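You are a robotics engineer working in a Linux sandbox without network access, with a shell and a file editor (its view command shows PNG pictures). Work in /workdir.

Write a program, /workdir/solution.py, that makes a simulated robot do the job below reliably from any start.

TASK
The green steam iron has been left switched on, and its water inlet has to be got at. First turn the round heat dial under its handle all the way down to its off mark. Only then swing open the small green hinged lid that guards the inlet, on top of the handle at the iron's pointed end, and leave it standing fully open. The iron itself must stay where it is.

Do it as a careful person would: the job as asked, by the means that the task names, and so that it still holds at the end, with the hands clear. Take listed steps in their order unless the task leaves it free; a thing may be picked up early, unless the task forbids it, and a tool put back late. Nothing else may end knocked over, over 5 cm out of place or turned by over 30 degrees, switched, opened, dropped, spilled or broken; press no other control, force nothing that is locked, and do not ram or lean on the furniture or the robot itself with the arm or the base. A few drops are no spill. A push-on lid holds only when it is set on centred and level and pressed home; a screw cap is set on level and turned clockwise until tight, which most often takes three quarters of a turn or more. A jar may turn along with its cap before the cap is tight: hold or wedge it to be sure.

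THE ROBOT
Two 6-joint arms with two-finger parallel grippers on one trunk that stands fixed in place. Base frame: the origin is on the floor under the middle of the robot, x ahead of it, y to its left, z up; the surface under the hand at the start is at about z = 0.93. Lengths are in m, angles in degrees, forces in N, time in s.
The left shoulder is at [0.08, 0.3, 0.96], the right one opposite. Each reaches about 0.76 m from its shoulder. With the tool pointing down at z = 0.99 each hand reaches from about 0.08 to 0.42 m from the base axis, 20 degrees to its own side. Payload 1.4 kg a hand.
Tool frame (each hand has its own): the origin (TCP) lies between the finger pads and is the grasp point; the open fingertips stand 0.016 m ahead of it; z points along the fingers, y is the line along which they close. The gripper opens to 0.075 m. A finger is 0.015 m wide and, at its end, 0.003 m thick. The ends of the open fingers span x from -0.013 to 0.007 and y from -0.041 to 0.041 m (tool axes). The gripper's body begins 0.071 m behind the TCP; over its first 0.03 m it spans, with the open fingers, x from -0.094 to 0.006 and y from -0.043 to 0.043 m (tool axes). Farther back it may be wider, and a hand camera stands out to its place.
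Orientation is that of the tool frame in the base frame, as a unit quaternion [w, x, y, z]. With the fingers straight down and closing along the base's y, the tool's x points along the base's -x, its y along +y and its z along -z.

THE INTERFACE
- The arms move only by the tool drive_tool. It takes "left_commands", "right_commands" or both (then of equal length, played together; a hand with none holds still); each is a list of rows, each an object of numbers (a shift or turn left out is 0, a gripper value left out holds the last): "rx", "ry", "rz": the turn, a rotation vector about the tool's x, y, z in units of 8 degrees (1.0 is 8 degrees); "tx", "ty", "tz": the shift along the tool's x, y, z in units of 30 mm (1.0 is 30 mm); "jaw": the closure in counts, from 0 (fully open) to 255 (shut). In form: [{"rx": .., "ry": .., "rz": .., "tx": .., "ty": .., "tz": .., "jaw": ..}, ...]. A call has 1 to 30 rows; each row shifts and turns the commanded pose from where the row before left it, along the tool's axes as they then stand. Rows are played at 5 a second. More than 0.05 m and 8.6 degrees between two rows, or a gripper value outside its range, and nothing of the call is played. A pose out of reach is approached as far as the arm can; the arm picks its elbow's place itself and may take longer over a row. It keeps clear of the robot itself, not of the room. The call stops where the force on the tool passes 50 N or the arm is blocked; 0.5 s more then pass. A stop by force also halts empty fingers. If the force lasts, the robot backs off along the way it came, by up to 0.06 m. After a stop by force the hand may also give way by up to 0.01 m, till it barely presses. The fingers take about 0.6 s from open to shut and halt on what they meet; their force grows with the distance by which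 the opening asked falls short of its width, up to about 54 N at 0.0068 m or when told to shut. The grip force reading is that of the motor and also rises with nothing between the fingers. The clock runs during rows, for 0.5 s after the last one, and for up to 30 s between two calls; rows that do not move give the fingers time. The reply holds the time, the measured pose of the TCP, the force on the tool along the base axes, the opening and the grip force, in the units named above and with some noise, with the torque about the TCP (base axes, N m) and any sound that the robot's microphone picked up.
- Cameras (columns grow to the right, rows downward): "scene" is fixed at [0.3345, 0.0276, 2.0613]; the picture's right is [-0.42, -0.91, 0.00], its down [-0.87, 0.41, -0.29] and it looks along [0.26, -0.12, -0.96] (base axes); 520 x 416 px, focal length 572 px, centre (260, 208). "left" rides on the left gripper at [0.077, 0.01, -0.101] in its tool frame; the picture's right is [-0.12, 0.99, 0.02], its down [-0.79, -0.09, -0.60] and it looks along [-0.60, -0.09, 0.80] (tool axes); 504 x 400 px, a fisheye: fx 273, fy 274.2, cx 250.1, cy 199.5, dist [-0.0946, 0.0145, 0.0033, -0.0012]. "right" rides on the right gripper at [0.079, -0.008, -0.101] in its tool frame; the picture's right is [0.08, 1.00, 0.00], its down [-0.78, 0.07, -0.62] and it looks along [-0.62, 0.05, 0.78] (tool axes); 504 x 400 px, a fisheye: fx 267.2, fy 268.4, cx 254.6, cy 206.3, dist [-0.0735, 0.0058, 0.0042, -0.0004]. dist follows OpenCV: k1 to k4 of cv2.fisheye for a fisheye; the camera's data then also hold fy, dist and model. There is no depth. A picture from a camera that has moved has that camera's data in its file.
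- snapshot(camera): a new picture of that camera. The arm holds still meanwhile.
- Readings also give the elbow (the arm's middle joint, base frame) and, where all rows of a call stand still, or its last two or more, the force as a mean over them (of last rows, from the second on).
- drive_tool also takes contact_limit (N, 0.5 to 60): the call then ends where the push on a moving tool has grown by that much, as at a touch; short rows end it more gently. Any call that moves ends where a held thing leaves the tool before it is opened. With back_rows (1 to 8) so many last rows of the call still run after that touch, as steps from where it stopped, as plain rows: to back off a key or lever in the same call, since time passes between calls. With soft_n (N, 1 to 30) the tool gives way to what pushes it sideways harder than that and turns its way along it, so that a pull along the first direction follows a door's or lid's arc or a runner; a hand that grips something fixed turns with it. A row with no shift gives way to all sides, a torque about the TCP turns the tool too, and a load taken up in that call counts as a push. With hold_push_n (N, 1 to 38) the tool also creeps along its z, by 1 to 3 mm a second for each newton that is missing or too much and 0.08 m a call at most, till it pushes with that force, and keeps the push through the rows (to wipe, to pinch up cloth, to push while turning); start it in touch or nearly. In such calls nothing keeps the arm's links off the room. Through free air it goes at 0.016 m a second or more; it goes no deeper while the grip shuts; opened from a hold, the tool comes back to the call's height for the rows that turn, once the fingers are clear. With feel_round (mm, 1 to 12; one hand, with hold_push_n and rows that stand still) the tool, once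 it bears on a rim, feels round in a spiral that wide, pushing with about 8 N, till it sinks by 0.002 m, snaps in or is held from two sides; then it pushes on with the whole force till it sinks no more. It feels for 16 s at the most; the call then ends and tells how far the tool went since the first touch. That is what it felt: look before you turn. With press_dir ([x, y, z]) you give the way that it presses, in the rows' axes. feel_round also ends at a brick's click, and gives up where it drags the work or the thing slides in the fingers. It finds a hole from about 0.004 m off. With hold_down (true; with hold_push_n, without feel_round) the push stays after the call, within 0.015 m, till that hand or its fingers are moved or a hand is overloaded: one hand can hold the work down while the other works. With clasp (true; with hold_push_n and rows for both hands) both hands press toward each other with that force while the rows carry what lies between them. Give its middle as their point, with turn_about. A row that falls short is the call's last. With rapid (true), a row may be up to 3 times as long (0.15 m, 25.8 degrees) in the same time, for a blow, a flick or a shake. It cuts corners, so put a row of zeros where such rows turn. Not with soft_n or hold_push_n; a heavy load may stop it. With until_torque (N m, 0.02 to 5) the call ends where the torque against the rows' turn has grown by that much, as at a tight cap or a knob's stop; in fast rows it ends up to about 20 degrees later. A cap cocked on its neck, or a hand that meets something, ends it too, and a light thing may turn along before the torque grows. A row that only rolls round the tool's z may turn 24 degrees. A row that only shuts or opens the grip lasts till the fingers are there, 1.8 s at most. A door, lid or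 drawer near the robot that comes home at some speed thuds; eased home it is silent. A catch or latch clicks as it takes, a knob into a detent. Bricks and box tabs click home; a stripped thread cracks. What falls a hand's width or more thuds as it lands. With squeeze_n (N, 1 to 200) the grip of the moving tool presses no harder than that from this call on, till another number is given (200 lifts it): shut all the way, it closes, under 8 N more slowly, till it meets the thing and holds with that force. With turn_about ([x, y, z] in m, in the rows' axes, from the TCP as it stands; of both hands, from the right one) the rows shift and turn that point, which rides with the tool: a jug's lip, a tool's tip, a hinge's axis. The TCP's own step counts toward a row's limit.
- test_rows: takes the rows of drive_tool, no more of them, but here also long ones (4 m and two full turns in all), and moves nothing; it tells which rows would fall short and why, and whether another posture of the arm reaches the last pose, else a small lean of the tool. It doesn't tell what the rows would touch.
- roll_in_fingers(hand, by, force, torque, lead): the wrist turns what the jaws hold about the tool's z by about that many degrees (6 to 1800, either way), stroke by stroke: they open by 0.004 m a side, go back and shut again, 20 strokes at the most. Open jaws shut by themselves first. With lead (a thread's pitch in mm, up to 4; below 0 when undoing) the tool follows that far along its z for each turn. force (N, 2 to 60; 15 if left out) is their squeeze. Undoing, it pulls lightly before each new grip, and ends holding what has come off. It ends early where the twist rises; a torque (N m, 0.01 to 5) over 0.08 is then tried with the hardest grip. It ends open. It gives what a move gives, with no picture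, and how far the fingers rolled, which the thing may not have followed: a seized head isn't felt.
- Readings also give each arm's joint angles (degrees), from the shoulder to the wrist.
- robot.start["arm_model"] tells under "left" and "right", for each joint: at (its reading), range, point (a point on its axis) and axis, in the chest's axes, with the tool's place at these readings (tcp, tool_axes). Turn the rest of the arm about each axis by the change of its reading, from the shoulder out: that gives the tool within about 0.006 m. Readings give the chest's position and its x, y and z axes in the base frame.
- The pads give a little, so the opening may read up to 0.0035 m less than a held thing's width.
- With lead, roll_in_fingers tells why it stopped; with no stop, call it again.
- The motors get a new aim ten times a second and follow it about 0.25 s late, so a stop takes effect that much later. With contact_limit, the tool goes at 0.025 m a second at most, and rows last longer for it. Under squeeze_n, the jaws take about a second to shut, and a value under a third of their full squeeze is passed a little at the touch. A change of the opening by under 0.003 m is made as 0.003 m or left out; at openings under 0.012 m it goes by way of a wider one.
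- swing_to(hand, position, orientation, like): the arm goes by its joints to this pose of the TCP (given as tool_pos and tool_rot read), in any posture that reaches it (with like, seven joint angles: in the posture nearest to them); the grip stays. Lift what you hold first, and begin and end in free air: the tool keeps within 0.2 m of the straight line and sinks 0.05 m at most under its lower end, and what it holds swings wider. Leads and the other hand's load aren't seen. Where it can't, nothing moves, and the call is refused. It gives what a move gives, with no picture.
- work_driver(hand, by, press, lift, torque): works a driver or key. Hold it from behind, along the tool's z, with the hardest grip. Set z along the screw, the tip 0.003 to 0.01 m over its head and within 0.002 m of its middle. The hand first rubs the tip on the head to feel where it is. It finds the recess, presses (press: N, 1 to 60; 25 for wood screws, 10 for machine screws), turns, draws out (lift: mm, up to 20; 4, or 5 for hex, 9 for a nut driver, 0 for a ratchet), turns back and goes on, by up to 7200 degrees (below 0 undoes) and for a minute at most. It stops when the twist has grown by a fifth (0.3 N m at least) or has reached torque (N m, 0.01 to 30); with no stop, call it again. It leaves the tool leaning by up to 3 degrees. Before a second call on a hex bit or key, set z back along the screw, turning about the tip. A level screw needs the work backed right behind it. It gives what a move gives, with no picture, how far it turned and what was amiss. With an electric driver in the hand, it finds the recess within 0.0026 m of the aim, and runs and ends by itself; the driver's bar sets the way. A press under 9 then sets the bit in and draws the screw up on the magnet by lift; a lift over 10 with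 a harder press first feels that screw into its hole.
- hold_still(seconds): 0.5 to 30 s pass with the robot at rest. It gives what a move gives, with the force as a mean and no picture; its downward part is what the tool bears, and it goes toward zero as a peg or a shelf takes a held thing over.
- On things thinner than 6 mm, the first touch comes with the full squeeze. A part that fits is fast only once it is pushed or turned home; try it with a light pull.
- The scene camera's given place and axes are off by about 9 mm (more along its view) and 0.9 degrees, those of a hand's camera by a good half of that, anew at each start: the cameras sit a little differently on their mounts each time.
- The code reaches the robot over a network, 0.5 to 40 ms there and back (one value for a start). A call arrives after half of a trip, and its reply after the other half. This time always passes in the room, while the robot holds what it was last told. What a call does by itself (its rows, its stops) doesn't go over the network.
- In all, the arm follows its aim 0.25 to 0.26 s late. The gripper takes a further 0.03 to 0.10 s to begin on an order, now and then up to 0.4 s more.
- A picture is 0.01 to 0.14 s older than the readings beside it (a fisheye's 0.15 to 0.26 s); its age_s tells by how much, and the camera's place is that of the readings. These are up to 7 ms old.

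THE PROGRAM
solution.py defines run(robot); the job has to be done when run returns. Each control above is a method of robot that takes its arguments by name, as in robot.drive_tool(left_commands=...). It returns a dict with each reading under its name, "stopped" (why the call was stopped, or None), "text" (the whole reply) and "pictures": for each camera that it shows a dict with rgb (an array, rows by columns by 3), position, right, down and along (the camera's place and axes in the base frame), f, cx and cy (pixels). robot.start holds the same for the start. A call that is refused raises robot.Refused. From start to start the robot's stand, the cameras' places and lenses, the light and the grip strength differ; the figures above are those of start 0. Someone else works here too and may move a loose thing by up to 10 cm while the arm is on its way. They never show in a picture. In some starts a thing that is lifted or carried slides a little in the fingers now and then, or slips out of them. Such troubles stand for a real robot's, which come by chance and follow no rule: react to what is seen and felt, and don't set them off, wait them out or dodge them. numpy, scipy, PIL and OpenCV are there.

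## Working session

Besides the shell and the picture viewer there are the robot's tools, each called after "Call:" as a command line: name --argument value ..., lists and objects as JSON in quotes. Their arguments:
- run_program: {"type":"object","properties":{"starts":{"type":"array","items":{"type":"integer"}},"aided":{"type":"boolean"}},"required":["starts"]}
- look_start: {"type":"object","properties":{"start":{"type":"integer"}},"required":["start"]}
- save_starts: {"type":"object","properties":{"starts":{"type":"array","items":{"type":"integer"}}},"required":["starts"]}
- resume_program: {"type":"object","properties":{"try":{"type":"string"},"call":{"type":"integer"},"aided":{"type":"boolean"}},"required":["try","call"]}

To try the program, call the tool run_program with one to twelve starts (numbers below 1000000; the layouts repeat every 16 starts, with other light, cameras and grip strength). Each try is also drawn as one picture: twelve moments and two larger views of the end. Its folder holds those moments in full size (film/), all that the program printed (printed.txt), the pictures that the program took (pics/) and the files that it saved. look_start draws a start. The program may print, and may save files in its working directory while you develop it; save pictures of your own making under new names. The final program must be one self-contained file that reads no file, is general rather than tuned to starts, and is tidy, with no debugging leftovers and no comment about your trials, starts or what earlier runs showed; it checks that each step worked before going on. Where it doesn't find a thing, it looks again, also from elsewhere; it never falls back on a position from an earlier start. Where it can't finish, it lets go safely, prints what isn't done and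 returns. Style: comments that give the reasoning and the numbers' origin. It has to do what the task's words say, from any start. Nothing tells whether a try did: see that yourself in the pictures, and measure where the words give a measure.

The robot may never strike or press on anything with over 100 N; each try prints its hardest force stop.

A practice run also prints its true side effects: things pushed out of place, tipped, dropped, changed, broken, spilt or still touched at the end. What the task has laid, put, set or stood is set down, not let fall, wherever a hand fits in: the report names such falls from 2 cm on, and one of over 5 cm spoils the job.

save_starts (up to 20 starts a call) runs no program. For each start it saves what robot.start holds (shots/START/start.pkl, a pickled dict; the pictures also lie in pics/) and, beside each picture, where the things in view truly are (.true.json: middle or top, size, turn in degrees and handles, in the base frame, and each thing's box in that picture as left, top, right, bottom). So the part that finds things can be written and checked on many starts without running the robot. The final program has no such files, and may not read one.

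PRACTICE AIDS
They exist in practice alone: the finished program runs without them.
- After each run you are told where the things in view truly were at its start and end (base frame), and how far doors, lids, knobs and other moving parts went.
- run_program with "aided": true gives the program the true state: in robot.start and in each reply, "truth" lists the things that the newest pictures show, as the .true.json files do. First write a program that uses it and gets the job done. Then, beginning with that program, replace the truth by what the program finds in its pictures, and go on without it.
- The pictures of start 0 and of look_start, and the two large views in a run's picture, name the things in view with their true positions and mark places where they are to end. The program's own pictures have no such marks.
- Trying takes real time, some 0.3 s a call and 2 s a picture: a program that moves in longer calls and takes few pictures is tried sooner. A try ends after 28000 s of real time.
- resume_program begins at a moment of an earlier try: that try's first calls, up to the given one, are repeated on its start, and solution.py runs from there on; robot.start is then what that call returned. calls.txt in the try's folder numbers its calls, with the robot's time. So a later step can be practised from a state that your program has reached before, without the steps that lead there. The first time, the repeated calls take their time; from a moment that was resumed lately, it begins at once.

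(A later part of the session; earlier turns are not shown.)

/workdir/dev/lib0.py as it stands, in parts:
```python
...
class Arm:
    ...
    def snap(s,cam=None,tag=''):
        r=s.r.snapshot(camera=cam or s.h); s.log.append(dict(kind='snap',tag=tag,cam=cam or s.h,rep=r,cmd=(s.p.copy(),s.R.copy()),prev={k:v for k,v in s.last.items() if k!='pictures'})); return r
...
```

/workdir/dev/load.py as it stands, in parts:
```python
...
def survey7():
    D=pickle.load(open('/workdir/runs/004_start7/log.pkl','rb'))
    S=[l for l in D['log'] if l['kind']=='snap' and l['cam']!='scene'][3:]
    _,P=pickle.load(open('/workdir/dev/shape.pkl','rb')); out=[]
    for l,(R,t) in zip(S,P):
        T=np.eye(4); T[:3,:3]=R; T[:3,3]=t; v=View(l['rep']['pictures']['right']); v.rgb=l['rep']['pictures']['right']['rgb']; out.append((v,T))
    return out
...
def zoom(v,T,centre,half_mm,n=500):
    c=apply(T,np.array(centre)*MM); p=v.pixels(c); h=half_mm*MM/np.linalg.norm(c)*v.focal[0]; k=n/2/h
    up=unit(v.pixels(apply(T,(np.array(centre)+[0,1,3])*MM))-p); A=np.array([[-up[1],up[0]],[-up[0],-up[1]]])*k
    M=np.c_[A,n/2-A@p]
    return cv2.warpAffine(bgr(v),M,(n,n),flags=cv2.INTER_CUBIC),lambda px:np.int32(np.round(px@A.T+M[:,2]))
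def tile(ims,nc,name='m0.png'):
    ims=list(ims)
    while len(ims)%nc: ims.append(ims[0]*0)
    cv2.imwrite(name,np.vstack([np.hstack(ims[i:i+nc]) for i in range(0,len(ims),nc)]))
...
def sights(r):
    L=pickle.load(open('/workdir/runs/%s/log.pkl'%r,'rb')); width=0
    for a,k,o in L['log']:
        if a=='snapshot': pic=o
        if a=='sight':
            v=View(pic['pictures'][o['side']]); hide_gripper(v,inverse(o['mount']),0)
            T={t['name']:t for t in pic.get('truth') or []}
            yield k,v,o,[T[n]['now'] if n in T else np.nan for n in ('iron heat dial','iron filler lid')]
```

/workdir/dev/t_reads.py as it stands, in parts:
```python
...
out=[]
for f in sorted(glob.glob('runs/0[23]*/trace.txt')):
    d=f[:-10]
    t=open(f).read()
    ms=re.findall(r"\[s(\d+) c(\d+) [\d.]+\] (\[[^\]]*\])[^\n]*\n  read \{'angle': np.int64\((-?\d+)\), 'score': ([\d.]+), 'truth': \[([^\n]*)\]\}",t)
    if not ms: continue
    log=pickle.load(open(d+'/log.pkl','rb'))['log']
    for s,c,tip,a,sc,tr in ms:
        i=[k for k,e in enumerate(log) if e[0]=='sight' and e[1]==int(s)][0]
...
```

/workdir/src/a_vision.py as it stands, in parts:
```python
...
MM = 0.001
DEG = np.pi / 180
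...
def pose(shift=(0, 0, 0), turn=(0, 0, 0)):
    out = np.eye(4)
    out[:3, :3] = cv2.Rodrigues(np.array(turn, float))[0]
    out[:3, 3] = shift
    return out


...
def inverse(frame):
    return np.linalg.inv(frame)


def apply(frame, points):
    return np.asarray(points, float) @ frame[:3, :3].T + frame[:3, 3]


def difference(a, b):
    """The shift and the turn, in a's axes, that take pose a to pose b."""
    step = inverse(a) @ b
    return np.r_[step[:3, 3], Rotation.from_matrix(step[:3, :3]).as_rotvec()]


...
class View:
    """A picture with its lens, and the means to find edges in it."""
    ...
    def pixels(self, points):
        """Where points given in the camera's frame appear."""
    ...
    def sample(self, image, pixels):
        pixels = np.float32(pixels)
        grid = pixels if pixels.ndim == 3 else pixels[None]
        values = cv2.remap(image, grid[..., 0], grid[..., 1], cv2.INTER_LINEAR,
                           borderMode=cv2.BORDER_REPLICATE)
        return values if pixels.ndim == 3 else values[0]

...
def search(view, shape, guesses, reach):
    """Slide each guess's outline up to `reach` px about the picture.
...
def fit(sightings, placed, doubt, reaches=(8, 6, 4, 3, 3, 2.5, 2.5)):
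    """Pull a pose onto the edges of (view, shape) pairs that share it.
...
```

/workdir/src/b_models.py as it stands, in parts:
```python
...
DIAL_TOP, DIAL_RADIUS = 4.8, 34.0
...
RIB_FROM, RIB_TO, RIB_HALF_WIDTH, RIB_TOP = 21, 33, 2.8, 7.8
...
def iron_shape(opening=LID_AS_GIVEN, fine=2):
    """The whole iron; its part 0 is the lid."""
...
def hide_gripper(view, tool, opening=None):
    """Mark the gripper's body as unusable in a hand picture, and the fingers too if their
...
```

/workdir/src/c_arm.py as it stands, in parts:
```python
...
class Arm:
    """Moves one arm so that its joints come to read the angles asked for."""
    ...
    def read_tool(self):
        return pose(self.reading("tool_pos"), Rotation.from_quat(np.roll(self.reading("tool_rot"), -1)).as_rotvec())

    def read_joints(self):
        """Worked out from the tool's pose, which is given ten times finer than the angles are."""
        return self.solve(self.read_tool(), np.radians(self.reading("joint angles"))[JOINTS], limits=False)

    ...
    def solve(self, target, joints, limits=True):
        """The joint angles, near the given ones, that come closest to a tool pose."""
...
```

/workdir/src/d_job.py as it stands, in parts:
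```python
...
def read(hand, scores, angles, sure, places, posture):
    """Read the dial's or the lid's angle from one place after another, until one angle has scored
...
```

```bash
cd /workdir && sed -n '8,200p' runs/032_start1044/trace.txt | grep -v 'lead {' | cut -c1-175
```

```text
  read {'angle': np.int64(88), 'score': 0.202, 'truth': [90.0, 15.0]}
  [s6 c18 0.70] [ 24.7 -61.4  36.7] step [ 0.1  0.2 -0.9] 0.1
  read {'angle': np.int64(88), 'score': 0.377, 'truth': [90.0, 15.0]}
  [s7 c21 0.59] [  1.4 -27.2  19.9] step [-0.1 -0.   0.2] -0.3
    f 0.0 0/59 off 1 [  1.2 -26.5   7.6] F [ 4.6 -5.1  9.1] 89.9 14.9 [0.652, 0.044, 0.878] slid [-1.   0.6  1.1] 0.58
    f 1.0 0/59 off 1 [  0.9 -26.3   7.6] F [ 3.9 -5.9 10.5] 89.9 14.9 [0.652, 0.044, 0.878] slid [-1.4  0.6  1. ] 0.60
    f 2.0 0/59 off 1 [  0.8 -26.4   7.6] F [ 4.6 -4.2 11.4] 89.9 14.9 [0.652, 0.044, 0.878] slid [-1.4  0.3  0.6] 0.60
    f 3.0 0/59 off 1 [  1.1 -26.5   7.7] F [ 3.4 -0.3 11. ] 89.8 14.9 [0.652, 0.044, 0.878] slid [-1.9  0.   0.4] 0.58
    f 4.0 0/59 off 1 [  1.1 -26.4   7.7] F [ 3.7 -0.5 12. ] 89.8 14.9 [0.652, 0.044, 0.878] slid [-2.1 -0.   0.4] 0.62
    f 5.0 1/59 off 1 [  0.4 -26.3   7.7] F [ 7.9 -2.2 13.1] 89.8 14.9 [0.652, 0.044, 0.878] slid [-2.2  0.   0.4] 0.59
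    f 5.8 2/59 off 1 [ -1.4 -26.1   7.7] F [ 6.7 -3.7 13.6] 89.7 14.9 [0.652, 0.044, 0.878] slid [-2.2  0.2  0.8] 0.65
    f 6.5 4/59 off 1 [ -2.9 -25.7   7.7] F [ 6.4 -4.5 15.6] 89.7 14.9 [0.652, 0.044, 0.878] slid [-2.  -0.   0.8] 0.62
    f 7.0 4/59 off 1 [ -3.1 -25.7   7.6] F [ 8.4 -4.7 15.2] 89.6 14.9 [0.652, 0.044, 0.878] slid [-2.1 -0.   0.8] 0.63
    f 8.0 4/59 off 1 [ -3.3 -25.8   7.6] F [ 9.5 -5.6 17.5] 89.2 14.9 [0.652, 0.044, 0.878] slid [-2.5  0.4  0.8] 0.64
    f 9.0 5/59 off 1 [ -3.5 -25.6   7.5] F [11.4 -5.7 18.2] 88.8 14.9 [0.652, 0.044, 0.878] slid [-2.8  0.5  0.9] 0.62
    f 9.8 5/59 off 1 [ -3.8 -25.5   7.6] F [13.2 -7.7 18.2] 88.0 14.9 [0.652, 0.044, 0.878] slid [-2.9  0.2  0.9] 0.63
    f 10.8 5/59 off 1 [ -3.8 -25.5   7.7] F [10.3 -3.9 16.6] 87.9 14.9 [0.652, 0.044, 0.878] slid [-3. -0.  1.] 0.64
    f 11.8 5/59 off 1 [ -3.9 -25.5   7.6] F [ 9.9 -1.4 15.8] 87.9 14.9 [0.652, 0.044, 0.878] slid [-3.1 -0.1  1.2] 0.63
    f 12.8 5/59 off 1 [ -3.8 -25.4   7.6] F [11.5 -0.9 16.3] 87.8 14.9 [0.652, 0.044, 0.878] slid [-3.2 -0.3  1.4] 0.63
    f 13.8 5/59 off 1 [ -3.8 -25.5   7.7] F [12.6 -3.9 16.2] 87.8 14.8 [0.652, 0.044, 0.878] slid [-3.4 -0.2  0.9] 0.64
  STOPPED 56 stopped in row 3 (right hand): the arm was blocked; the commanded pose is now the measured one
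  TEXT 56 stopped in row 3 (right hand): the arm was blocked; the commanded pose is now the measured one
  TROUBLE {'why': 'the arm met something on its way'}
  scene {'share': 0.876}
  [s24 c64 0.76] [  -4.7 -201.5  199.1]   calib size 0.947 off [ 0.   0.1  0.1  0.8 -0.1  0.1] iron [672.1  64.3 863.1] hd -88.4 tilt [-0.  0.] misfit [0.1]
  [s25 c66 0.71] [ -50.2 -132.7   92.2]   calib size 0.872 off [ 0.  -0.1  0.1  1.1  1.2  1.1] iron [649.6  47.3 880.9] hd -89.9 tilt [ 0. -0.] misfit [0.6 0.5]
  [s26 c68 0.76] [  42.1 -141.7  104.4]   calib size 0.875 off [ 0.  -0.1 -0.1  1.3  1.3  1.3] iron [650.2  47.1 881.2] hd -90.2 tilt [ 0.  -0.1] misfit [0.6 0.8 1.1]
  [s27 c70 0.72] [ 34.3 -70.1  60.8]   calib size 0.873 off [-0.  -0.1 -0.1  1.4  1.3  1.6] iron [648.9  46.4 880.9] hd -90.2 tilt [-0.2 -0.3] misfit [0.7 0.9 1.2 1.3]
  posture {'side': 'right', 'posture': (95, 23, 90)}
  [s28 c72 0.78] [ 33.3 -70.9  58.9] step [ 1.   0.1 -0.7] 0.1
  read {'angle': np.int64(71), 'score': 0.282, 'truth': [71.8, 14.8]}
  [s29 c75 0.64] [ -6.1 -27.1  17.6] step [-0.4 -0.4  0.3] -0.2
    f 0.0 0/51 off 1 [ -6.7 -27.    7.8] F [ 3.8 -5.2  8.2] 71.6 14.8 [0.65, 0.051, 0.878] slid [-1.  1.  1.] 0.67
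    f 1.0 0/51 off 0 [ -7.5 -26.1   7.7] F [ 4.3 -6.4 10.1] 71.6 14.8 [0.65, 0.051, 0.878] slid [-1.2  0.7  1.1] 0.66
    f 2.0 0/51 off 1 [ -7.5 -26.2   7.8] F [ 5.6 -5.2 10.4] 71.5 14.8 [0.65, 0.051, 0.878] slid [-1.7  0.5  0.7] 0.66
    f 3.0 1/51 off 0 [ -7.7 -26.    7.9] F [ 4.7 -3.8 11.4] 71.5 14.8 [0.65, 0.051, 0.878] slid [-1.9  0.4  0.1] 0.66
    f 3.8 1/51 off 0 [ -7.8 -25.7   7.8] F [ 5.8 -3.9 11.8] 71.4 14.8 [0.652, 0.053, 0.878] slid [-4.3  1.7  0.2] 0.67
    f 4.8 1/51 off 0 [ -8.  -25.7   7.9] F [ 6.  -3.6 12.3] 71.4 14.7 [0.653, 0.056, 0.878] slid [-6.9  3.3  0.3] 0.66
    f 5.8 1/51 off 0 [ -8.2 -25.7   7.8] F [ 7.3 -4.7 13.3] 71.3 14.7 [0.655, 0.059, 0.878] slid [-9.8  4.5  0.4] 0.66
  [s37 c96 0.76] [ 31.  -71.   57.6] step [ 2.4  0.5 -0.1] 0.1
  read {'angle': np.int64(60), 'score': 0.162, 'truth': [71.3, 14.7]}
  [s38 c98 0.69] [ 25.2 -61.1  35.5] step [ 0.6  0.4 -0.4] -0.1
  read {'angle': np.int64(70), 'score': 0.244, 'truth': [71.3, 14.7]}
  [s39 c100 0.69] [ 62.  -81.5  41.7] step [-0.4 -0.5  0.2] 0.1
  read {'angle': np.int64(70), 'score': 0.534, 'truth': [71.3, 14.7]}
  [s40 c103 0.66] [ -6.9 -26.2  20.7] step [-1.  -0.  -0.1] -0.3
    f 0.0 1/51 off 1 [ -7.9 -25.6   7.9] F [ 3.8 -4.7 12. ] 71.3 14.7 [0.655, 0.059, 0.878] slid [-1.2  0.2 -0.1] 0.62
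    f 1.0 1/51 off 0 [ -8.  -25.5   7.8] F [ 5.  -6.5 13.8] 71.2 14.7 [0.656, 0.06, 0.878] slid [-1.9  0.9  0.2] 0.65
    f 2.0 1/51 off 0 [ -8.  -25.4   7.8] F [ 4.6 -4.5 13.7] 71.2 14.7 [0.656, 0.06, 0.878] slid [-2.9  1.7  0.2] 0.64
    f 3.0 1/51 off 0 [ -8.1 -25.4   7.8] F [ 4.4 -4.  13.9] 71.1 14.7 [0.657, 0.061, 0.878] slid [-4.   2.4  0.7] 0.68
    f 4.0 1/51 off 0 [ -8.2 -25.2   7.7] F [ 5.2 -4.3 14.7] 71.0 14.7 [0.658, 0.062, 0.878] slid [-5.   2.8  1.1] 0.65
    f 5.0 1/51 off 0 [ -8.3 -25.4   7.7] F [ 6.  -2.3 16. ] 71.0 14.7 [0.659, 0.064, 0.878] slid [-7.2  4.   1. ] 0.66
    f 6.0 1/51 off 0 [ -8.4 -25.5   7.7] F [ 5.9 -2.4 17. ] 70.9 14.7 [0.66, 0.067, 0.878] slid [-10.4   5.7   1.3] 0.68
  [s48 c124 0.75] [ 30.1 -71.7  58.9] step [ 3.1  0.2 -0.8] -0.1
  read {'angle': np.int64(69), 'score': 0.289, 'truth': [70.8, 14.6]}
  TROUBLE {'why': 'the iron slides away sooner than its part gives'}
```

```bash
cd /workdir && grep -l STOPPED runs/*/trace.txt; cat > dev/t_block.py <<'E'
exec(open('dev/load.py').read())
rows=[]
for f in sorted(glob.glob('runs/0[123]*/log.pkl')):
    try: L=pickle.load(open(f,'rb'))
    except Exception: continue
    if not isinstance(L,dict) or 'start' not in L or not L['log'] or not isinstance(L['log'][0],tuple): continue
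    if 'arm_model' not in L['start']: continue
    class R: start=L['start']
    arms={s:Arm(R,s) for s in ('left','right')}
    cmd={}
    for a,k,o in L['log']:
        if a=='sight' and 'command' in o: cmd[o['side']]=o['command']
        if a=='drive_tool':
            side='left' if 'left_commands' in k else 'right'
            if side not in cmd: continue
            arm=arms[side]; before=arm.reply; q0=arm.read_joints(); t0=arm.read_tool()
            rs=k[side+'_commands']; st=o.get('stopped')
            n=int(st.split('row ')[1].split()[0]) if st and 'row ' in st else len(rs)
            for r in rs[:n]:
                cmd[side]=cmd[side]@pose(np.array([r.get(x,0) for x in ('tx','ty','tz')])*.03,np.array([r.get(x,0) for x in ('rx','ry','rz')])*8*DEG)
            arm.reply=o
            q=arm.solve(cmd[side],q0,limits=False)
            if not st: q0=arm.read_joints(); t0=arm.read_tool()
            d=difference(t0,cmd[side])
            rows.append((bool(st),np.linalg.norm(d[:3])/MM,np.linalg.norm(d[3:])/DEG,(q-q0)/DEG,f[5:-8],n,len(rs),(st or '')[30:60],o['t']-before['t']))
            if st: del cmd[side]
for r in rows:
    if r[0]: print(*['%.1f'%x if isinstance(x,float) else x for x in r])
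ok=[r for r in rows if not r[0]]
for key in (lambda r:-r[1],lambda r:-r[2],lambda r:-abs(r[3]).max()):
    print()
    for r in sorted(ok,key=key)[:5]: print(*['%.1f'%x if isinstance(x,float) else x for x in r])
E
python3 dev/t_block.py
```

```text
runs/015_start26/trace.txt
runs/032_start1044/trace.txt
True 252.3 38.2 [-5.12 10.49  5.05 19.76  6.8  -3.43] 015_start26 3 3  the arm was blocked (hand on  1.7
True 193.9 32.6 [  5.29   7.33   2.95  14.79 -14.39  -3.46] 032_start1044 3 3  the arm was blocked; the comm 1.9

False 242.8 37.5 [-5.11  8.56  6.63 19.35  6.71 -2.84] 029_start107 4 4  1.6
False 240.5 37.8 [-4.62  8.83  5.57 20.74  6.06 -2.9 ] 029_start107 5 5  1.9
False 240.4 36.2 [-4.59  9.94  5.07 18.64  5.98 -3.27] 015_start26 4 4  1.3
False 238.0 37.8 [-4.18  8.55  5.59 21.28  5.34 -2.83] 029_start107 4 4  1.6
False 234.1 36.8 [-3.96  8.82  5.22 20.55  4.73 -2.89] 029_start107 4 4  1.6

False 240.5 37.8 [-4.62  8.83  5.57 20.74  6.06 -2.9 ] 029_start107 5 5  1.9
False 238.0 37.8 [-4.18  8.55  5.59 21.28  5.34 -2.83] 029_start107 4 4  1.6
False 242.8 37.5 [-5.11  8.56  6.63 19.35  6.71 -2.84] 029_start107 4 4  1.6
False 234.1 36.8 [-3.96  8.82  5.22 20.55  4.73 -2.89] 029_start107 4 4  1.6
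False 207.8 36.3 [ 0.47  7.73  4.83 22.05 -0.94 -3.44] 023_start104 5 5  1.6

False 203.1 36.2 [ 0.2   6.61  5.18 22.73 -0.83 -3.58] 023_start104 16 16  3.7
False 202.8 35.9 [ 0.14  6.64  5.42 22.12 -1.03 -3.59] 023_start104 16 16  3.7
False 201.7 35.8 [ 0.25  6.55  5.43 22.06 -0.86 -3.65] 023_start104 16 16  3.7
False 207.8 36.3 [ 0.47  7.73  4.83 22.05 -0.94 -3.44] 023_start104 5 5  1.6
False 202.8 35.7 [ 0.1   6.46  5.8  21.7  -1.   -3.68] 023_start104 16 16  3.7
```

```bash
cd /workdir && grep -B3 -A1 STOPPED runs/015_start26/trace.txt | cut -c1-260; python3 - <<'E'
import pickle,numpy as np
L=pickle.load(open('runs/032_start1044/log.pkl','rb'))['log']
D=[e for e in L if e[0]=='drive_tool']
i=[k for k,e in enumerate(D) if e[2]['stopped']][0]
for e in D[i-3:i+4]:
    o=e[2]; r=e[1]['right_commands']
    print(o['t'],len(r),np.round(list(r[0].values()),2),o['right_tool_pos'],o['right_joint angles'],o['right_wrist_force'],o['right_moment'])
print(D[i][2]['text'][:300]); print([l for l in D[i][2]['text'].split('\n') if 'stops' in l])
E
```

```text
    f 9.0 54/63 off 2 [-25.8   6.5   9.6] F [ -1.7 -12.   17.8] -0.0 14.8 [0.718, -0.054, 0.91]
    f 9.8 54/63 off 2 [-25.8   6.7   9.3] F [ -2.9 -14.7  19. ] -0.0 14.8 [0.718, -0.054, 0.91]
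    f 10.8 55/63 off 2 [-25.6   7.2   9.2] F [ -0.2 -18.4  21.2] -0.0 14.8 [0.718, -0.054, 0.91]
  STOPPED 48 stopped in row 3 (right hand): the arm was blocked (hand on something outside); the commanded pose is now the measured one
  TEXT 48 stops so far: 1
57.4 3 [ 0.2   0.17 -0.14 -0.1   0.15 -0.01] [0.6093, 0.0519, 0.8853] [35.1, 50.0, 0.0, 87.9, -20.9, 113.9, 100.8] [-0.9, -10.1, 15.7] [-0.03, -0.18, -0.24]
58.8 3 [ 0.19  0.13 -0.07 -0.06  0.11  0.01] [0.609, 0.0524, 0.8856] [35.1, 50.0, 0.0, 88.0, -21.1, 113.9, 100.9] [-0.4, -11.7, 16.2] [-0.08, -0.23, -0.24]
60.2 3 [ 0.21  0.11 -0.08 -0.07  0.13 -0.  ] [0.609, 0.0529, 0.8855] [35.2, 50.0, 0.0, 88.0, -21.1, 113.8, 100.9] [-3.3, -12.9, 16.1] [-0.06, -0.23, -0.28]
62.1 3 [ 0.23  0.03  0.02 -0.06  0.18 -0.06] [0.5613, 0.1072, 0.8488] [39.3, 52.6, 0.0, 88.2, -20.0, 105.3, 99.6] [-0.4, -0.7, -2.9] [-0.11, 0.12, 0.04]
66.5 19 [ 0.1   0.18 -0.15 -0.13 -0.09  0.07] [0.5561, 0.1097, 0.8847] [43.9, 48.9, 0.0, 88.4, -17.3, 120.9, 105.5] [0.1, -1.3, -2.9] [0.02, -0.05, 0.04]
68.0 5 [-0.03 -0.04 -0.05  0.04 -0.01 -0.03] [0.5549, 0.1094, 0.8924] [44.1, 47.8, 0.0, 88.4, -16.1, 121.4, 105.6] [3.0, 2.5, -3.0] [0.03, -0.06, 0.02]
71.9 17 [-0.2  -0.11  0.44  0.07 -0.   -0.08] [0.5808, 0.022, 0.9083] [34.0, 39.7, 0.0, 100.8, -23.4, 112.7, 100.1] [4.1, 3.2, -2.1] [-0.07, 0.05, -0.05]
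t: 62.1
left_tool_pos: [0.3934, 0.2995, 0.8879]
left_tool_rot: [-0.008, 0.005, 1.0, 0.003]
left_wrist_force: [0.4, -0.4, -0.4]
left_mean force: [-0.14, 0.32, -0.12]
left_moment: [0.04, -0.06, -0.01]
left_gripper_width: 0.075
left_grip_force: 0.1
left_joint angles: [0.3, 26.7, 0.0, 92.8, 61.4, 90.4, 
['stops so far: 1']
```

```bash
cd /workdir && cat > dev/paths.py <<'E'
import sys,glob,re,numpy as np,cv2
S=[]
for r in sys.argv[1:]:
  for f in sorted(glob.glob('runs/%s*/trace.txt'%r)):
    cur=[]
    for l in open(f):
        m=re.match(r'\s+f ([\d.]+) (\d+)/\d+ off \d+ \[([^\]]*)\] F \[([^\]]*)\] (\S+)',l)
        if m and float(m[3].split()[0])<60: cur.append([float(m[1]),*map(float,m[3].split()),*map(float,m[4].split()),float(m[5]) if m[5][0] in '-0123456789' else np.nan])
        elif cur: S.append((f.split('/')[1],np.array(cur))); break
S.sort(key=lambda s:-s[1][s[1][:,7]>20,0].max())
S=S[:24]; ims=[]
for n,a in S:
    im=np.full((280,260,3),255,np.uint8); P=lambda x,y:(int(200+5*x),int(90-5*y))
    for r,c in ((34,0),(27,200),(21,200)): cv2.circle(im,P(0,0),5*r,(c,c,c),1)
    for p,q in zip(a,a[1:]): cv2.line(im,P(*p[1:3]),P(*q[1:3]),(255,0,0),1)
    for p in a: cv2.circle(im,P(*p[1:3]),2,(0,0,255) if p[7]>.5 else (0,160,0),-1)
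    cv2.putText(im,'%s %.1fN'%(n.replace('start',''),a[a[:,7]>20,0].max()),(4,16),0,.55,(0,0,0),1); ims.append(im)
while len(ims)%6: ims.append(ims[0]*0)
cv2.imwrite('m0.png',np.vstack([np.hstack(ims[i:i+6]) for i in range(0,len(ims),6)]))
E
python3 dev/paths.py 023 028 029 031 032
```

```text
(no output)
```

View /workdir/m0.png

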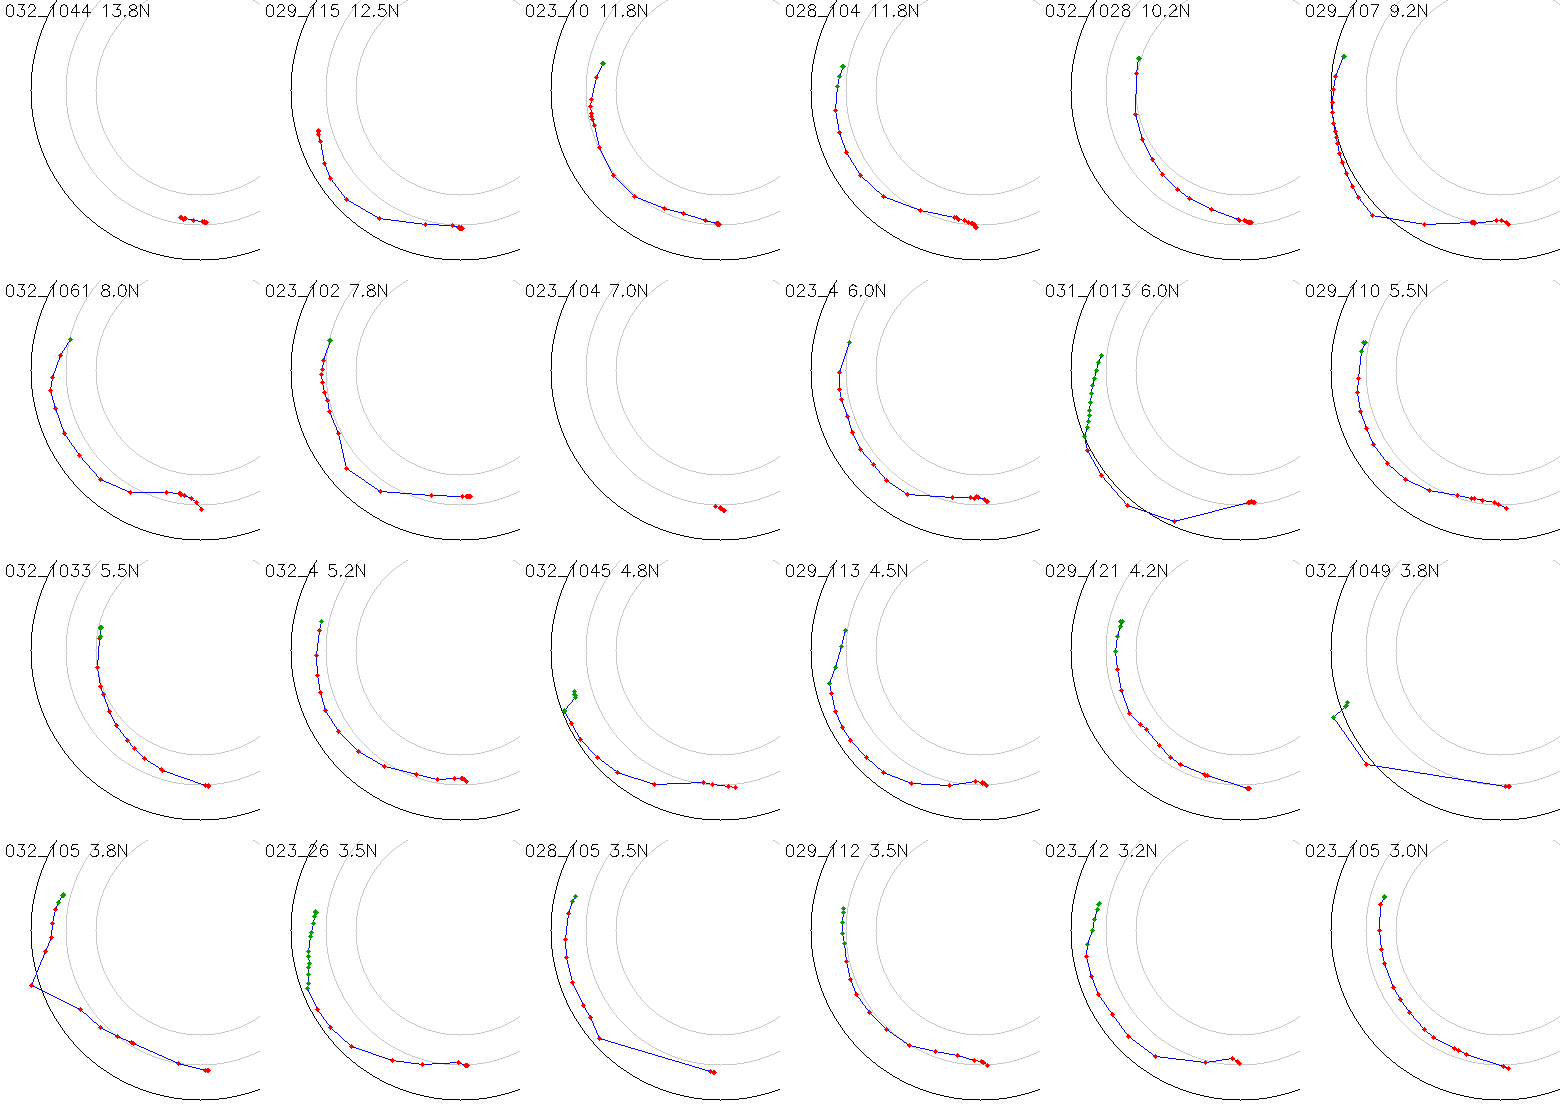

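```bash
cd /workdir && cat > dev/t_reads2.py <<'E'
exec(open('dev/load.py').read())
import re
out=[]
foot = np.array([(RIB_FROM, -RIB_HALF_WIDTH), (RIB_TO, -RIB_HALF_WIDTH),(RIB_TO, RIB_HALF_WIDTH), (RIB_FROM, RIB_HALF_WIDTH)])
rib = np.array([[(*(a + along * (b - a)), DIAL_TOP + up * (RIB_TOP - DIAL_TOP)) for along in np.linspace(0.1, 0.9, 6) for up in (0.3, 0.7)] for a, b in zip(foot, np.roll(foot, -1, 0))])
areas = np.cross(np.c_[np.roll(foot, -1, 0) - foot, np.zeros(4)], [0, 0, 1])
for f in sorted(glob.glob('runs/0[23]*/trace.txt')):
    d=f[:-10]; t=open(f).read()
    ms=re.findall(r"\[s(\d+) c(\d+) [\d.]+\] (\[[^\]]*\])[^\n]*\n  read \{'angle': np.int64\((-?\d+)\), 'score': ([\d.]+), 'truth': \[([^\n]*)\]\}",t)
    if not ms: continue
    log=pickle.load(open(d+'/log.pkl','rb'))['log']
    for s,c,tip,a,sc,tr in ms:
        tip=[float(x) for x in tip[1:-1].split()]
        if tip[0]>90: continue
        i=[k for k,e in enumerate(log) if e[0]=='sight' and e[1]==int(s)][0]
        info=log[i][2]; snap=[e for e in log[:i] if e[0]=='snapshot'][-1]
        v=View(snap[2]['pictures'][info['side']]); hide_gripper(v,inverse(info['mount']),0.0)
        lab=[];W=[];U=[]
        for angle in range(360):
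            turned = info['placed'] @ pose(turn=(0, 0, angle * DEG))
            W.append(np.maximum(((inverse(turned)[:3, 3] - rib.mean(1) * MM) * areas).sum(1), 0))
            px = v.pixels(apply(turned, rib * MM)); U.append(v.sample(v.usable,px).all()); lab.append(v.sample(v.colour,px))
        out.append(dict(d=d[5:].replace('start',''),s=int(s),tip=tip,tr=float(tr.split(',')[0]),lab=np.array(lab),W=np.array(W),U=np.array(U),im=zoom(v,info['placed'],(0,0,5),45,200)[0]))
pickle.dump(out,open('/tmp/dial.pkl','wb')); print(len(out))
ims=[]
for o in out:
    if o['d'].startswith('032') :
        im=o['im'][40:160].copy(); cv2.putText(im,'%s s%d %.0f'%(o['d'][4:],o['s'],o['tr']),(2,12),0,.45,(0,0,255),1); ims.append(im)
tile(ims,8)
E
python3 dev/t_reads2.py
```

```text
122
```

View /workdir/m0.png

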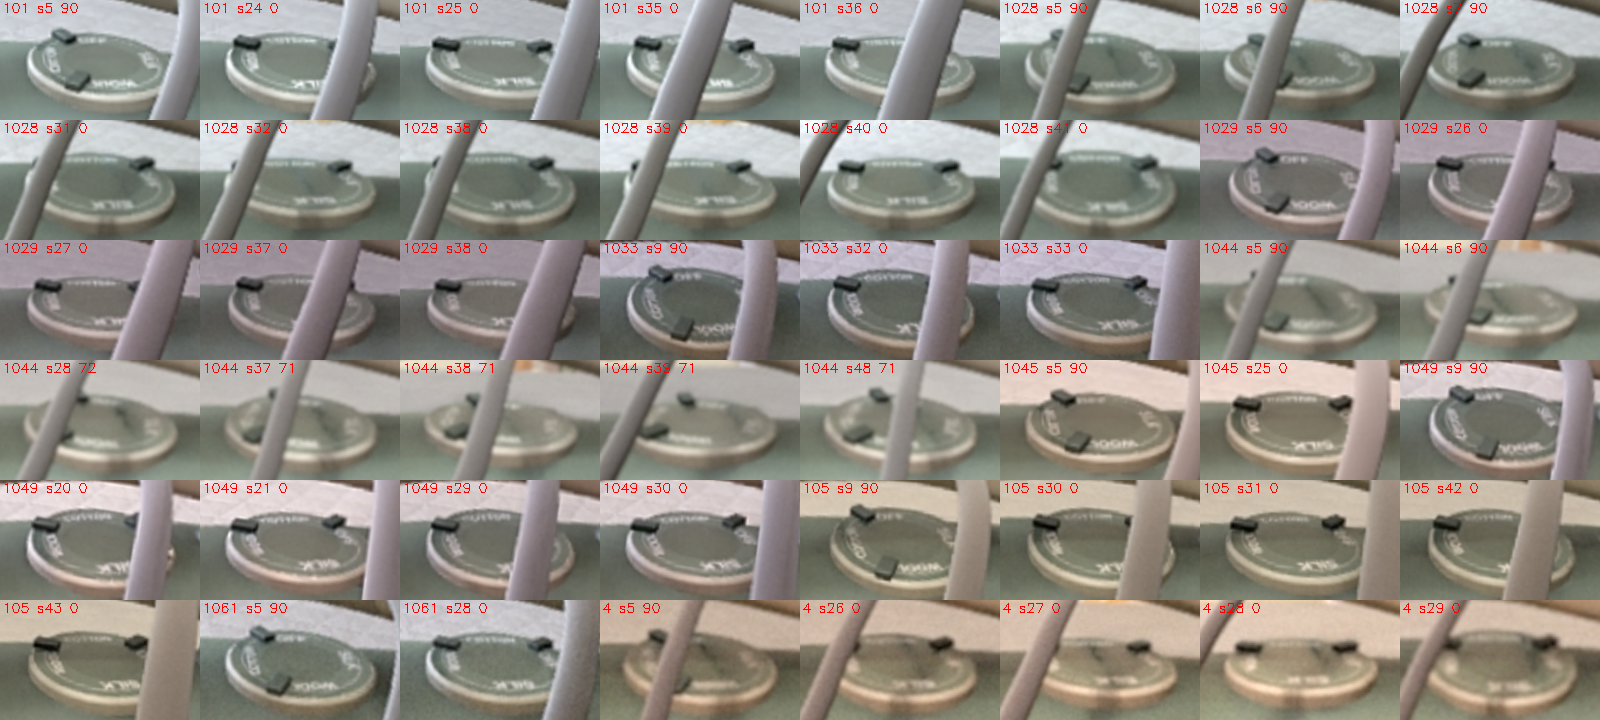

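```bash
cd /workdir && cat > dev/t_dial2.py <<'E'
import pickle,numpy as np
np.set_printoptions(suppress=True,precision=2,linewidth=200)
O=pickle.load(open('/tmp/dial.pkl','rb')); A=np.arange(360); S=np.arange(-12,282)
def prof(o,pc,mode,cap,side=18):
    L=np.log(o['lab'][...,0]+10); W=o['W']/o['W'].sum(1,keepdims=True)
    b=(L.mean(2)*W).sum(1)
    if pc: b=(np.minimum(L,np.percentile(b,pc)).mean(2)*W).sum(1)
    l,r=np.roll(b,side),np.roll(b,-side)
    c={'mean':(l+r)/2,'min':np.minimum(l,r),'med':np.median(b)+0*b}[mode]-b
    return cap*np.tanh(c/cap)
if __name__=='__main__':
  for pc in (0,90,75,50):
    for mode in ('mean','min','med'):
        M=[];E=[];F=[];T=[]
        for o in O:
            p=prof(o,pc,mode,.3); sc=(p[(S+30)%360]+p[(S+150)%360])/2
            near=abs(S-o['tr'])<=10; b=S[near][sc[near].argmax()]
            M.append(sc[near].max()-sc[abs(S-b)>15].max()); E.append(b-o['tr']); T.append(sc[near].max())
            d=lambda a:abs((A-a+180)%360-180)
            F.append(p[(d(o['tr']+30)>15)&(d(o['tr']+150)>15)].max())
        M,E=np.array(M),np.array(E)
        print(pc,mode,'margin',np.percentile(M,[0,5,25,50]),'top',np.percentile(T,[0,25,50,90]),'false',np.percentile(F,[50,90,100]),'err',np.percentile(E,[0,5,50,95,100]),'rms %.2f'%np.sqrt((E**2).mean()))
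E
python3 dev/t_dial2.py
```

```text
0 mean margin [-0.07 -0.02  0.05  0.13] top [0.09 0.24 0.29 0.3 ] false [0.1  0.19 0.28] err [-10.    -6.9   -0.2    1.99   7.  ] rms 2.61
0 min margin [-0.08 -0.05  0.06  0.13] top [0.06 0.22 0.28 0.29] false [0.06 0.16 0.28] err [-8.3  -3.    0.    1.76  7.  ] rms 1.99
0 med margin [-0.02  0.01  0.06  0.13] top [0.1  0.25 0.29 0.3 ] false [0.2  0.27 0.29] err [-10.    -4.95   0.     2.    10.  ] rms 3.01
90 mean margin [-0.05 -0.02  0.06  0.13] top [0.09 0.24 0.29 0.3 ] false [0.08 0.18 0.28] err [-9.3  -3.    0.    2.94  8.  ] rms 2.29
90 min margin [-0.07 -0.04  0.06  0.13] top [0.06 0.21 0.28 0.29] false [0.06 0.15 0.27] err [-8.   -3.    0.    1.76  7.  ] rms 1.96
90 med margin [-0.    0.01  0.06  0.13] top [0.11 0.25 0.29 0.3 ] false [0.19 0.27 0.29] err [-10.    -4.95   0.     2.    10.  ] rms 2.98
75 mean margin [-0.04 -0.01  0.06  0.13] top [0.1  0.24 0.29 0.3 ] false [0.07 0.16 0.27] err [-9.3 -2.   0.   1.   8. ] rms 2.15
75 min margin [-0.06 -0.02  0.06  0.13] top [0.06 0.21 0.28 0.29] false [0.05 0.13 0.27] err [-9.   -3.    0.    1.76  6.  ] rms 1.87
75 med margin [-0.    0.01  0.07  0.13] top [0.11 0.25 0.29 0.3 ] false [0.19 0.27 0.29] err [-10.    -3.     0.     3.71  10.  ] rms 2.74
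50 mean margin [-0.02 -0.01  0.07  0.13] top [0.11 0.23 0.28 0.3 ] false [0.05 0.14 0.27] err [-9.3  -2.95  0.    1.    3.8 ] rms 1.77
50 min margin [-0.04 -0.02  0.07  0.13] top [0.08 0.21 0.27 0.29] false [0.04 0.1  0.26] err [-9.   -2.97  0.    1.76  5.  ] rms 1.77
50 med margin [-0.01  0.01  0.07  0.13] top [0.12 0.24 0.29 0.3 ] false [0.18 0.26 0.29] err [-10.  -3.   0.   2.  10.] rms 2.56
```

```bash
cd /workdir && cat > dev/t_dial3.py <<'E'
import sys; sys.path.insert(0,'dev')
from t_dial2 import *
prev=None
for o in O:
    p=prof(o,50,'mean',.3); sc=(p[(S+30)%360]+p[(S+150)%360])/2
    if prev==(o['d'],o['s']-1): tot=tot+sc; n+=1
    else: tot=sc; n=1
    prev=(o['d'],o['s'])
    def f(sc):
        b=S[sc.argmax()]; return b,sc.max(),sc.max()-sc[abs(S-b)>15].max()
    if n>1 or f(sc)[2]<.09 or abs(f(sc)[0]-o['tr'])>2: print('%-9s %2d true %3.0f n%d'%(o['d'],o['s'],o['tr'],n),'alone %4d %.2f +%.2f'%f(sc),' sum %4d %.2f +%.2f'%f(tot) if n>1 else '')
E
python3 dev/t_dial3.py
```

```text
023_100    5 true  90 n1 alone   91 0.19 +0.03 
023_100    6 true  90 n2 alone   87 0.19 +0.03  sum   90 0.37 +0.05
023_100   27 true   0 n1 alone   -2 0.23 +0.07 
023_101   23 true   0 n1 alone  112 0.13 +0.02 
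023_101   24 true   0 n2 alone    0 0.29 +0.05  sum    1 0.41 +0.04
023_105    9 true  90 n1 alone   87 0.11 +0.04 
023_105   10 true  90 n2 alone   91 0.17 +0.04  sum   91 0.27 +0.18
023_105   11 true  90 n3 alone   88 0.26 +0.14  sum   89 0.51 +0.30
023_4      5 true  90 n1 alone   90 0.23 +0.09 
023_4     27 true   0 n1 alone    1 0.15 +0.00 
023_4     28 true   0 n2 alone   -2 0.24 +0.09  sum   -1 0.39 +0.09
028_105   19 true  90 n1 alone   86 0.13 +0.07 
028_105   20 true  90 n2 alone   90 0.14 +0.02  sum   89 0.25 +0.15
028_105   21 true  90 n3 alone   88 0.24 +0.14  sum   89 0.49 +0.29
031_1013  29 true   0 n1 alone    1 0.28 +0.00 
032_101   24 true   0 n1 alone    4 0.16 +0.02 
032_101   25 true   0 n2 alone    1 0.30 +0.14  sum    3 0.45 +0.15
032_101   35 true   0 n1 alone    0 0.29 +0.07 
032_101   36 true   0 n2 alone    1 0.23 +0.03  sum    1 0.53 +0.20
032_1028   5 true  90 n1 alone   90 0.15 +0.00 
032_1028   6 true  90 n2 alone   91 0.17 +0.02  sum   91 0.32 +0.02
032_1028   7 true  90 n3 alone   90 0.29 +0.14  sum   91 0.61 +0.16
032_1028  31 true   0 n1 alone  241 0.16 +0.00 
032_1028  32 true   0 n2 alone  240 0.16 +0.01  sum  240 0.32 +0.02
032_1028  38 true   0 n1 alone  241 0.16 +0.01 
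032_1028  39 true   0 n2 alone   -1 0.18 +0.00  sum  240 0.34 +0.00
032_1028  40 true   0 n3 alone    0 0.30 +0.12  sum   -1 0.63 +0.12
032_1028  41 true   0 n4 alone   -2 0.24 +0.09  sum   -1 0.87 +0.21
032_1029  27 true   0 n2 alone    4 0.22 +0.07  sum    2 0.44 +0.16
032_1029  38 true   0 n2 alone  113 0.14 +0.01  sum   -2 0.35 +0.09
032_1033  32 true   0 n1 alone  113 0.14 +0.01 
032_1033  33 true   0 n2 alone    0 0.30 +0.15  sum    2 0.42 +0.14
032_1044   5 true  90 n1 alone   88 0.14 +0.01 
032_1044   6 true  90 n2 alone   89 0.15 +0.01  sum   88 0.29 +0.01
032_1044  37 true  71 n1 alone   61 0.12 +0.04 
032_1044  38 true  71 n2 alone   71 0.16 +0.03  sum   71 0.23 +0.02
032_1044  39 true  71 n3 alone   70 0.28 +0.15  sum   70 0.50 +0.17
032_1049  20 true   0 n1 alone    3 0.23 +0.09 
032_1049  21 true   0 n2 alone    1 0.29 +0.15  sum    2 0.52 +0.23
032_1049  29 true   0 n1 alone  123 0.14 +0.01 
032_1049  30 true   0 n2 alone    1 0.29 +0.15  sum    0 0.42 +0.13
032_105   30 true   0 n1 alone    3 0.19 +0.05 
032_105   31 true   0 n2 alone    1 0.30 +0.15  sum    3 0.49 +0.20
032_105   42 true   0 n1 alone  119 0.14 +0.01 
032_105   43 true   0 n2 alone   -1 0.30 +0.14  sum   -2 0.42 +0.13
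032_4      5 true  90 n1 alone   90 0.22 +0.08 
032_4     26 true   0 n1 alone   -1 0.18 +0.02 
032_4     27 true   0 n2 alone  240 0.18 +0.02  sum   -2 0.33 +0.00
032_4     28 true   0 n3 alone    0 0.29 +0.15  sum   -1 0.63 +0.15
032_4     29 true   0 n4 alone   -1 0.27 +0.12  sum   -1 0.90 +0.27
```

```bash
cd /workdir && cat > dev/t_wrong.py <<'E'
exec(open('dev/load.py').read())
rng=np.random.default_rng(0); sh=iron_shape(); R=[]
for r in ('032_start1028','032_start1044','029_start121','029_start103','029_start110'):
    for k,v,o,tr in sights(r):
        if k<5 or k%3: continue
        a=rng.uniform(0,6.3); d=rng.uniform(.025,.1)
        g=o['placed']@pose((d*np.cos(a),d*np.sin(a),0),(0,0,rng.normal()*.05))
        starts=[g]+[p for _,p in search(v,sh,[g],24)[:4]]
        fits=[fit([(v,sh)],p,(20*MM,3*DEG)) for p in starts]
        _,p,_=max(fits,key=lambda r:r[0]); s,p,_=fit([(v,sh)],p,(20*MM,3*DEG),(4,3,2.5,2.5))
        R.append((s,np.linalg.norm(difference(p,o['placed'])[:3])/MM,o['share']))
R=np.array(R); print(np.sort(R[R[:,1]>5,0])); print(np.sort(R[:,2]))
E
python3 dev/t_wrong.py
```

```text
[0.   0.   0.04 0.07 0.09 0.09 0.1  0.12 0.12 0.13 0.13 0.13 0.13 0.14 0.14 0.14 0.14 0.14 0.14 0.14 0.16 0.16 0.16 0.16 0.17 0.17 0.17 0.17 0.17 0.18 0.18 0.19 0.19 0.21 0.21 0.21 0.22 0.22 0.22
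 0.22 0.22 0.23 0.23 0.23 0.23 0.24 0.24 0.24 0.24 0.25 0.25 0.25 0.25 0.25 0.25 0.25 0.26 0.26 0.26 0.26 0.26 0.27 0.28 0.28 0.29 0.29 0.29 0.3  0.3  0.3  0.34 0.34 0.41 0.59]
[0.44 0.44 0.49 0.49 0.49 0.5  0.51 0.52 0.52 0.54 0.54 0.54 0.54 0.55 0.57 0.58 0.58 0.58 0.58 0.58 0.6  0.6  0.61 0.62 0.62 0.62 0.62 0.62 0.62 0.62 0.63 0.65 0.65 0.65 0.65 0.65 0.66 0.66 0.66
 0.67 0.68 0.68 0.68 0.69 0.69 0.69 0.69 0.69 0.7  0.7  0.7  0.7  0.71 0.71 0.71 0.71 0.72 0.72 0.72 0.72 0.74 0.74 0.75 0.75 0.75 0.75 0.76 0.76 0.76 0.76 0.77 0.77 0.78 0.81]
```

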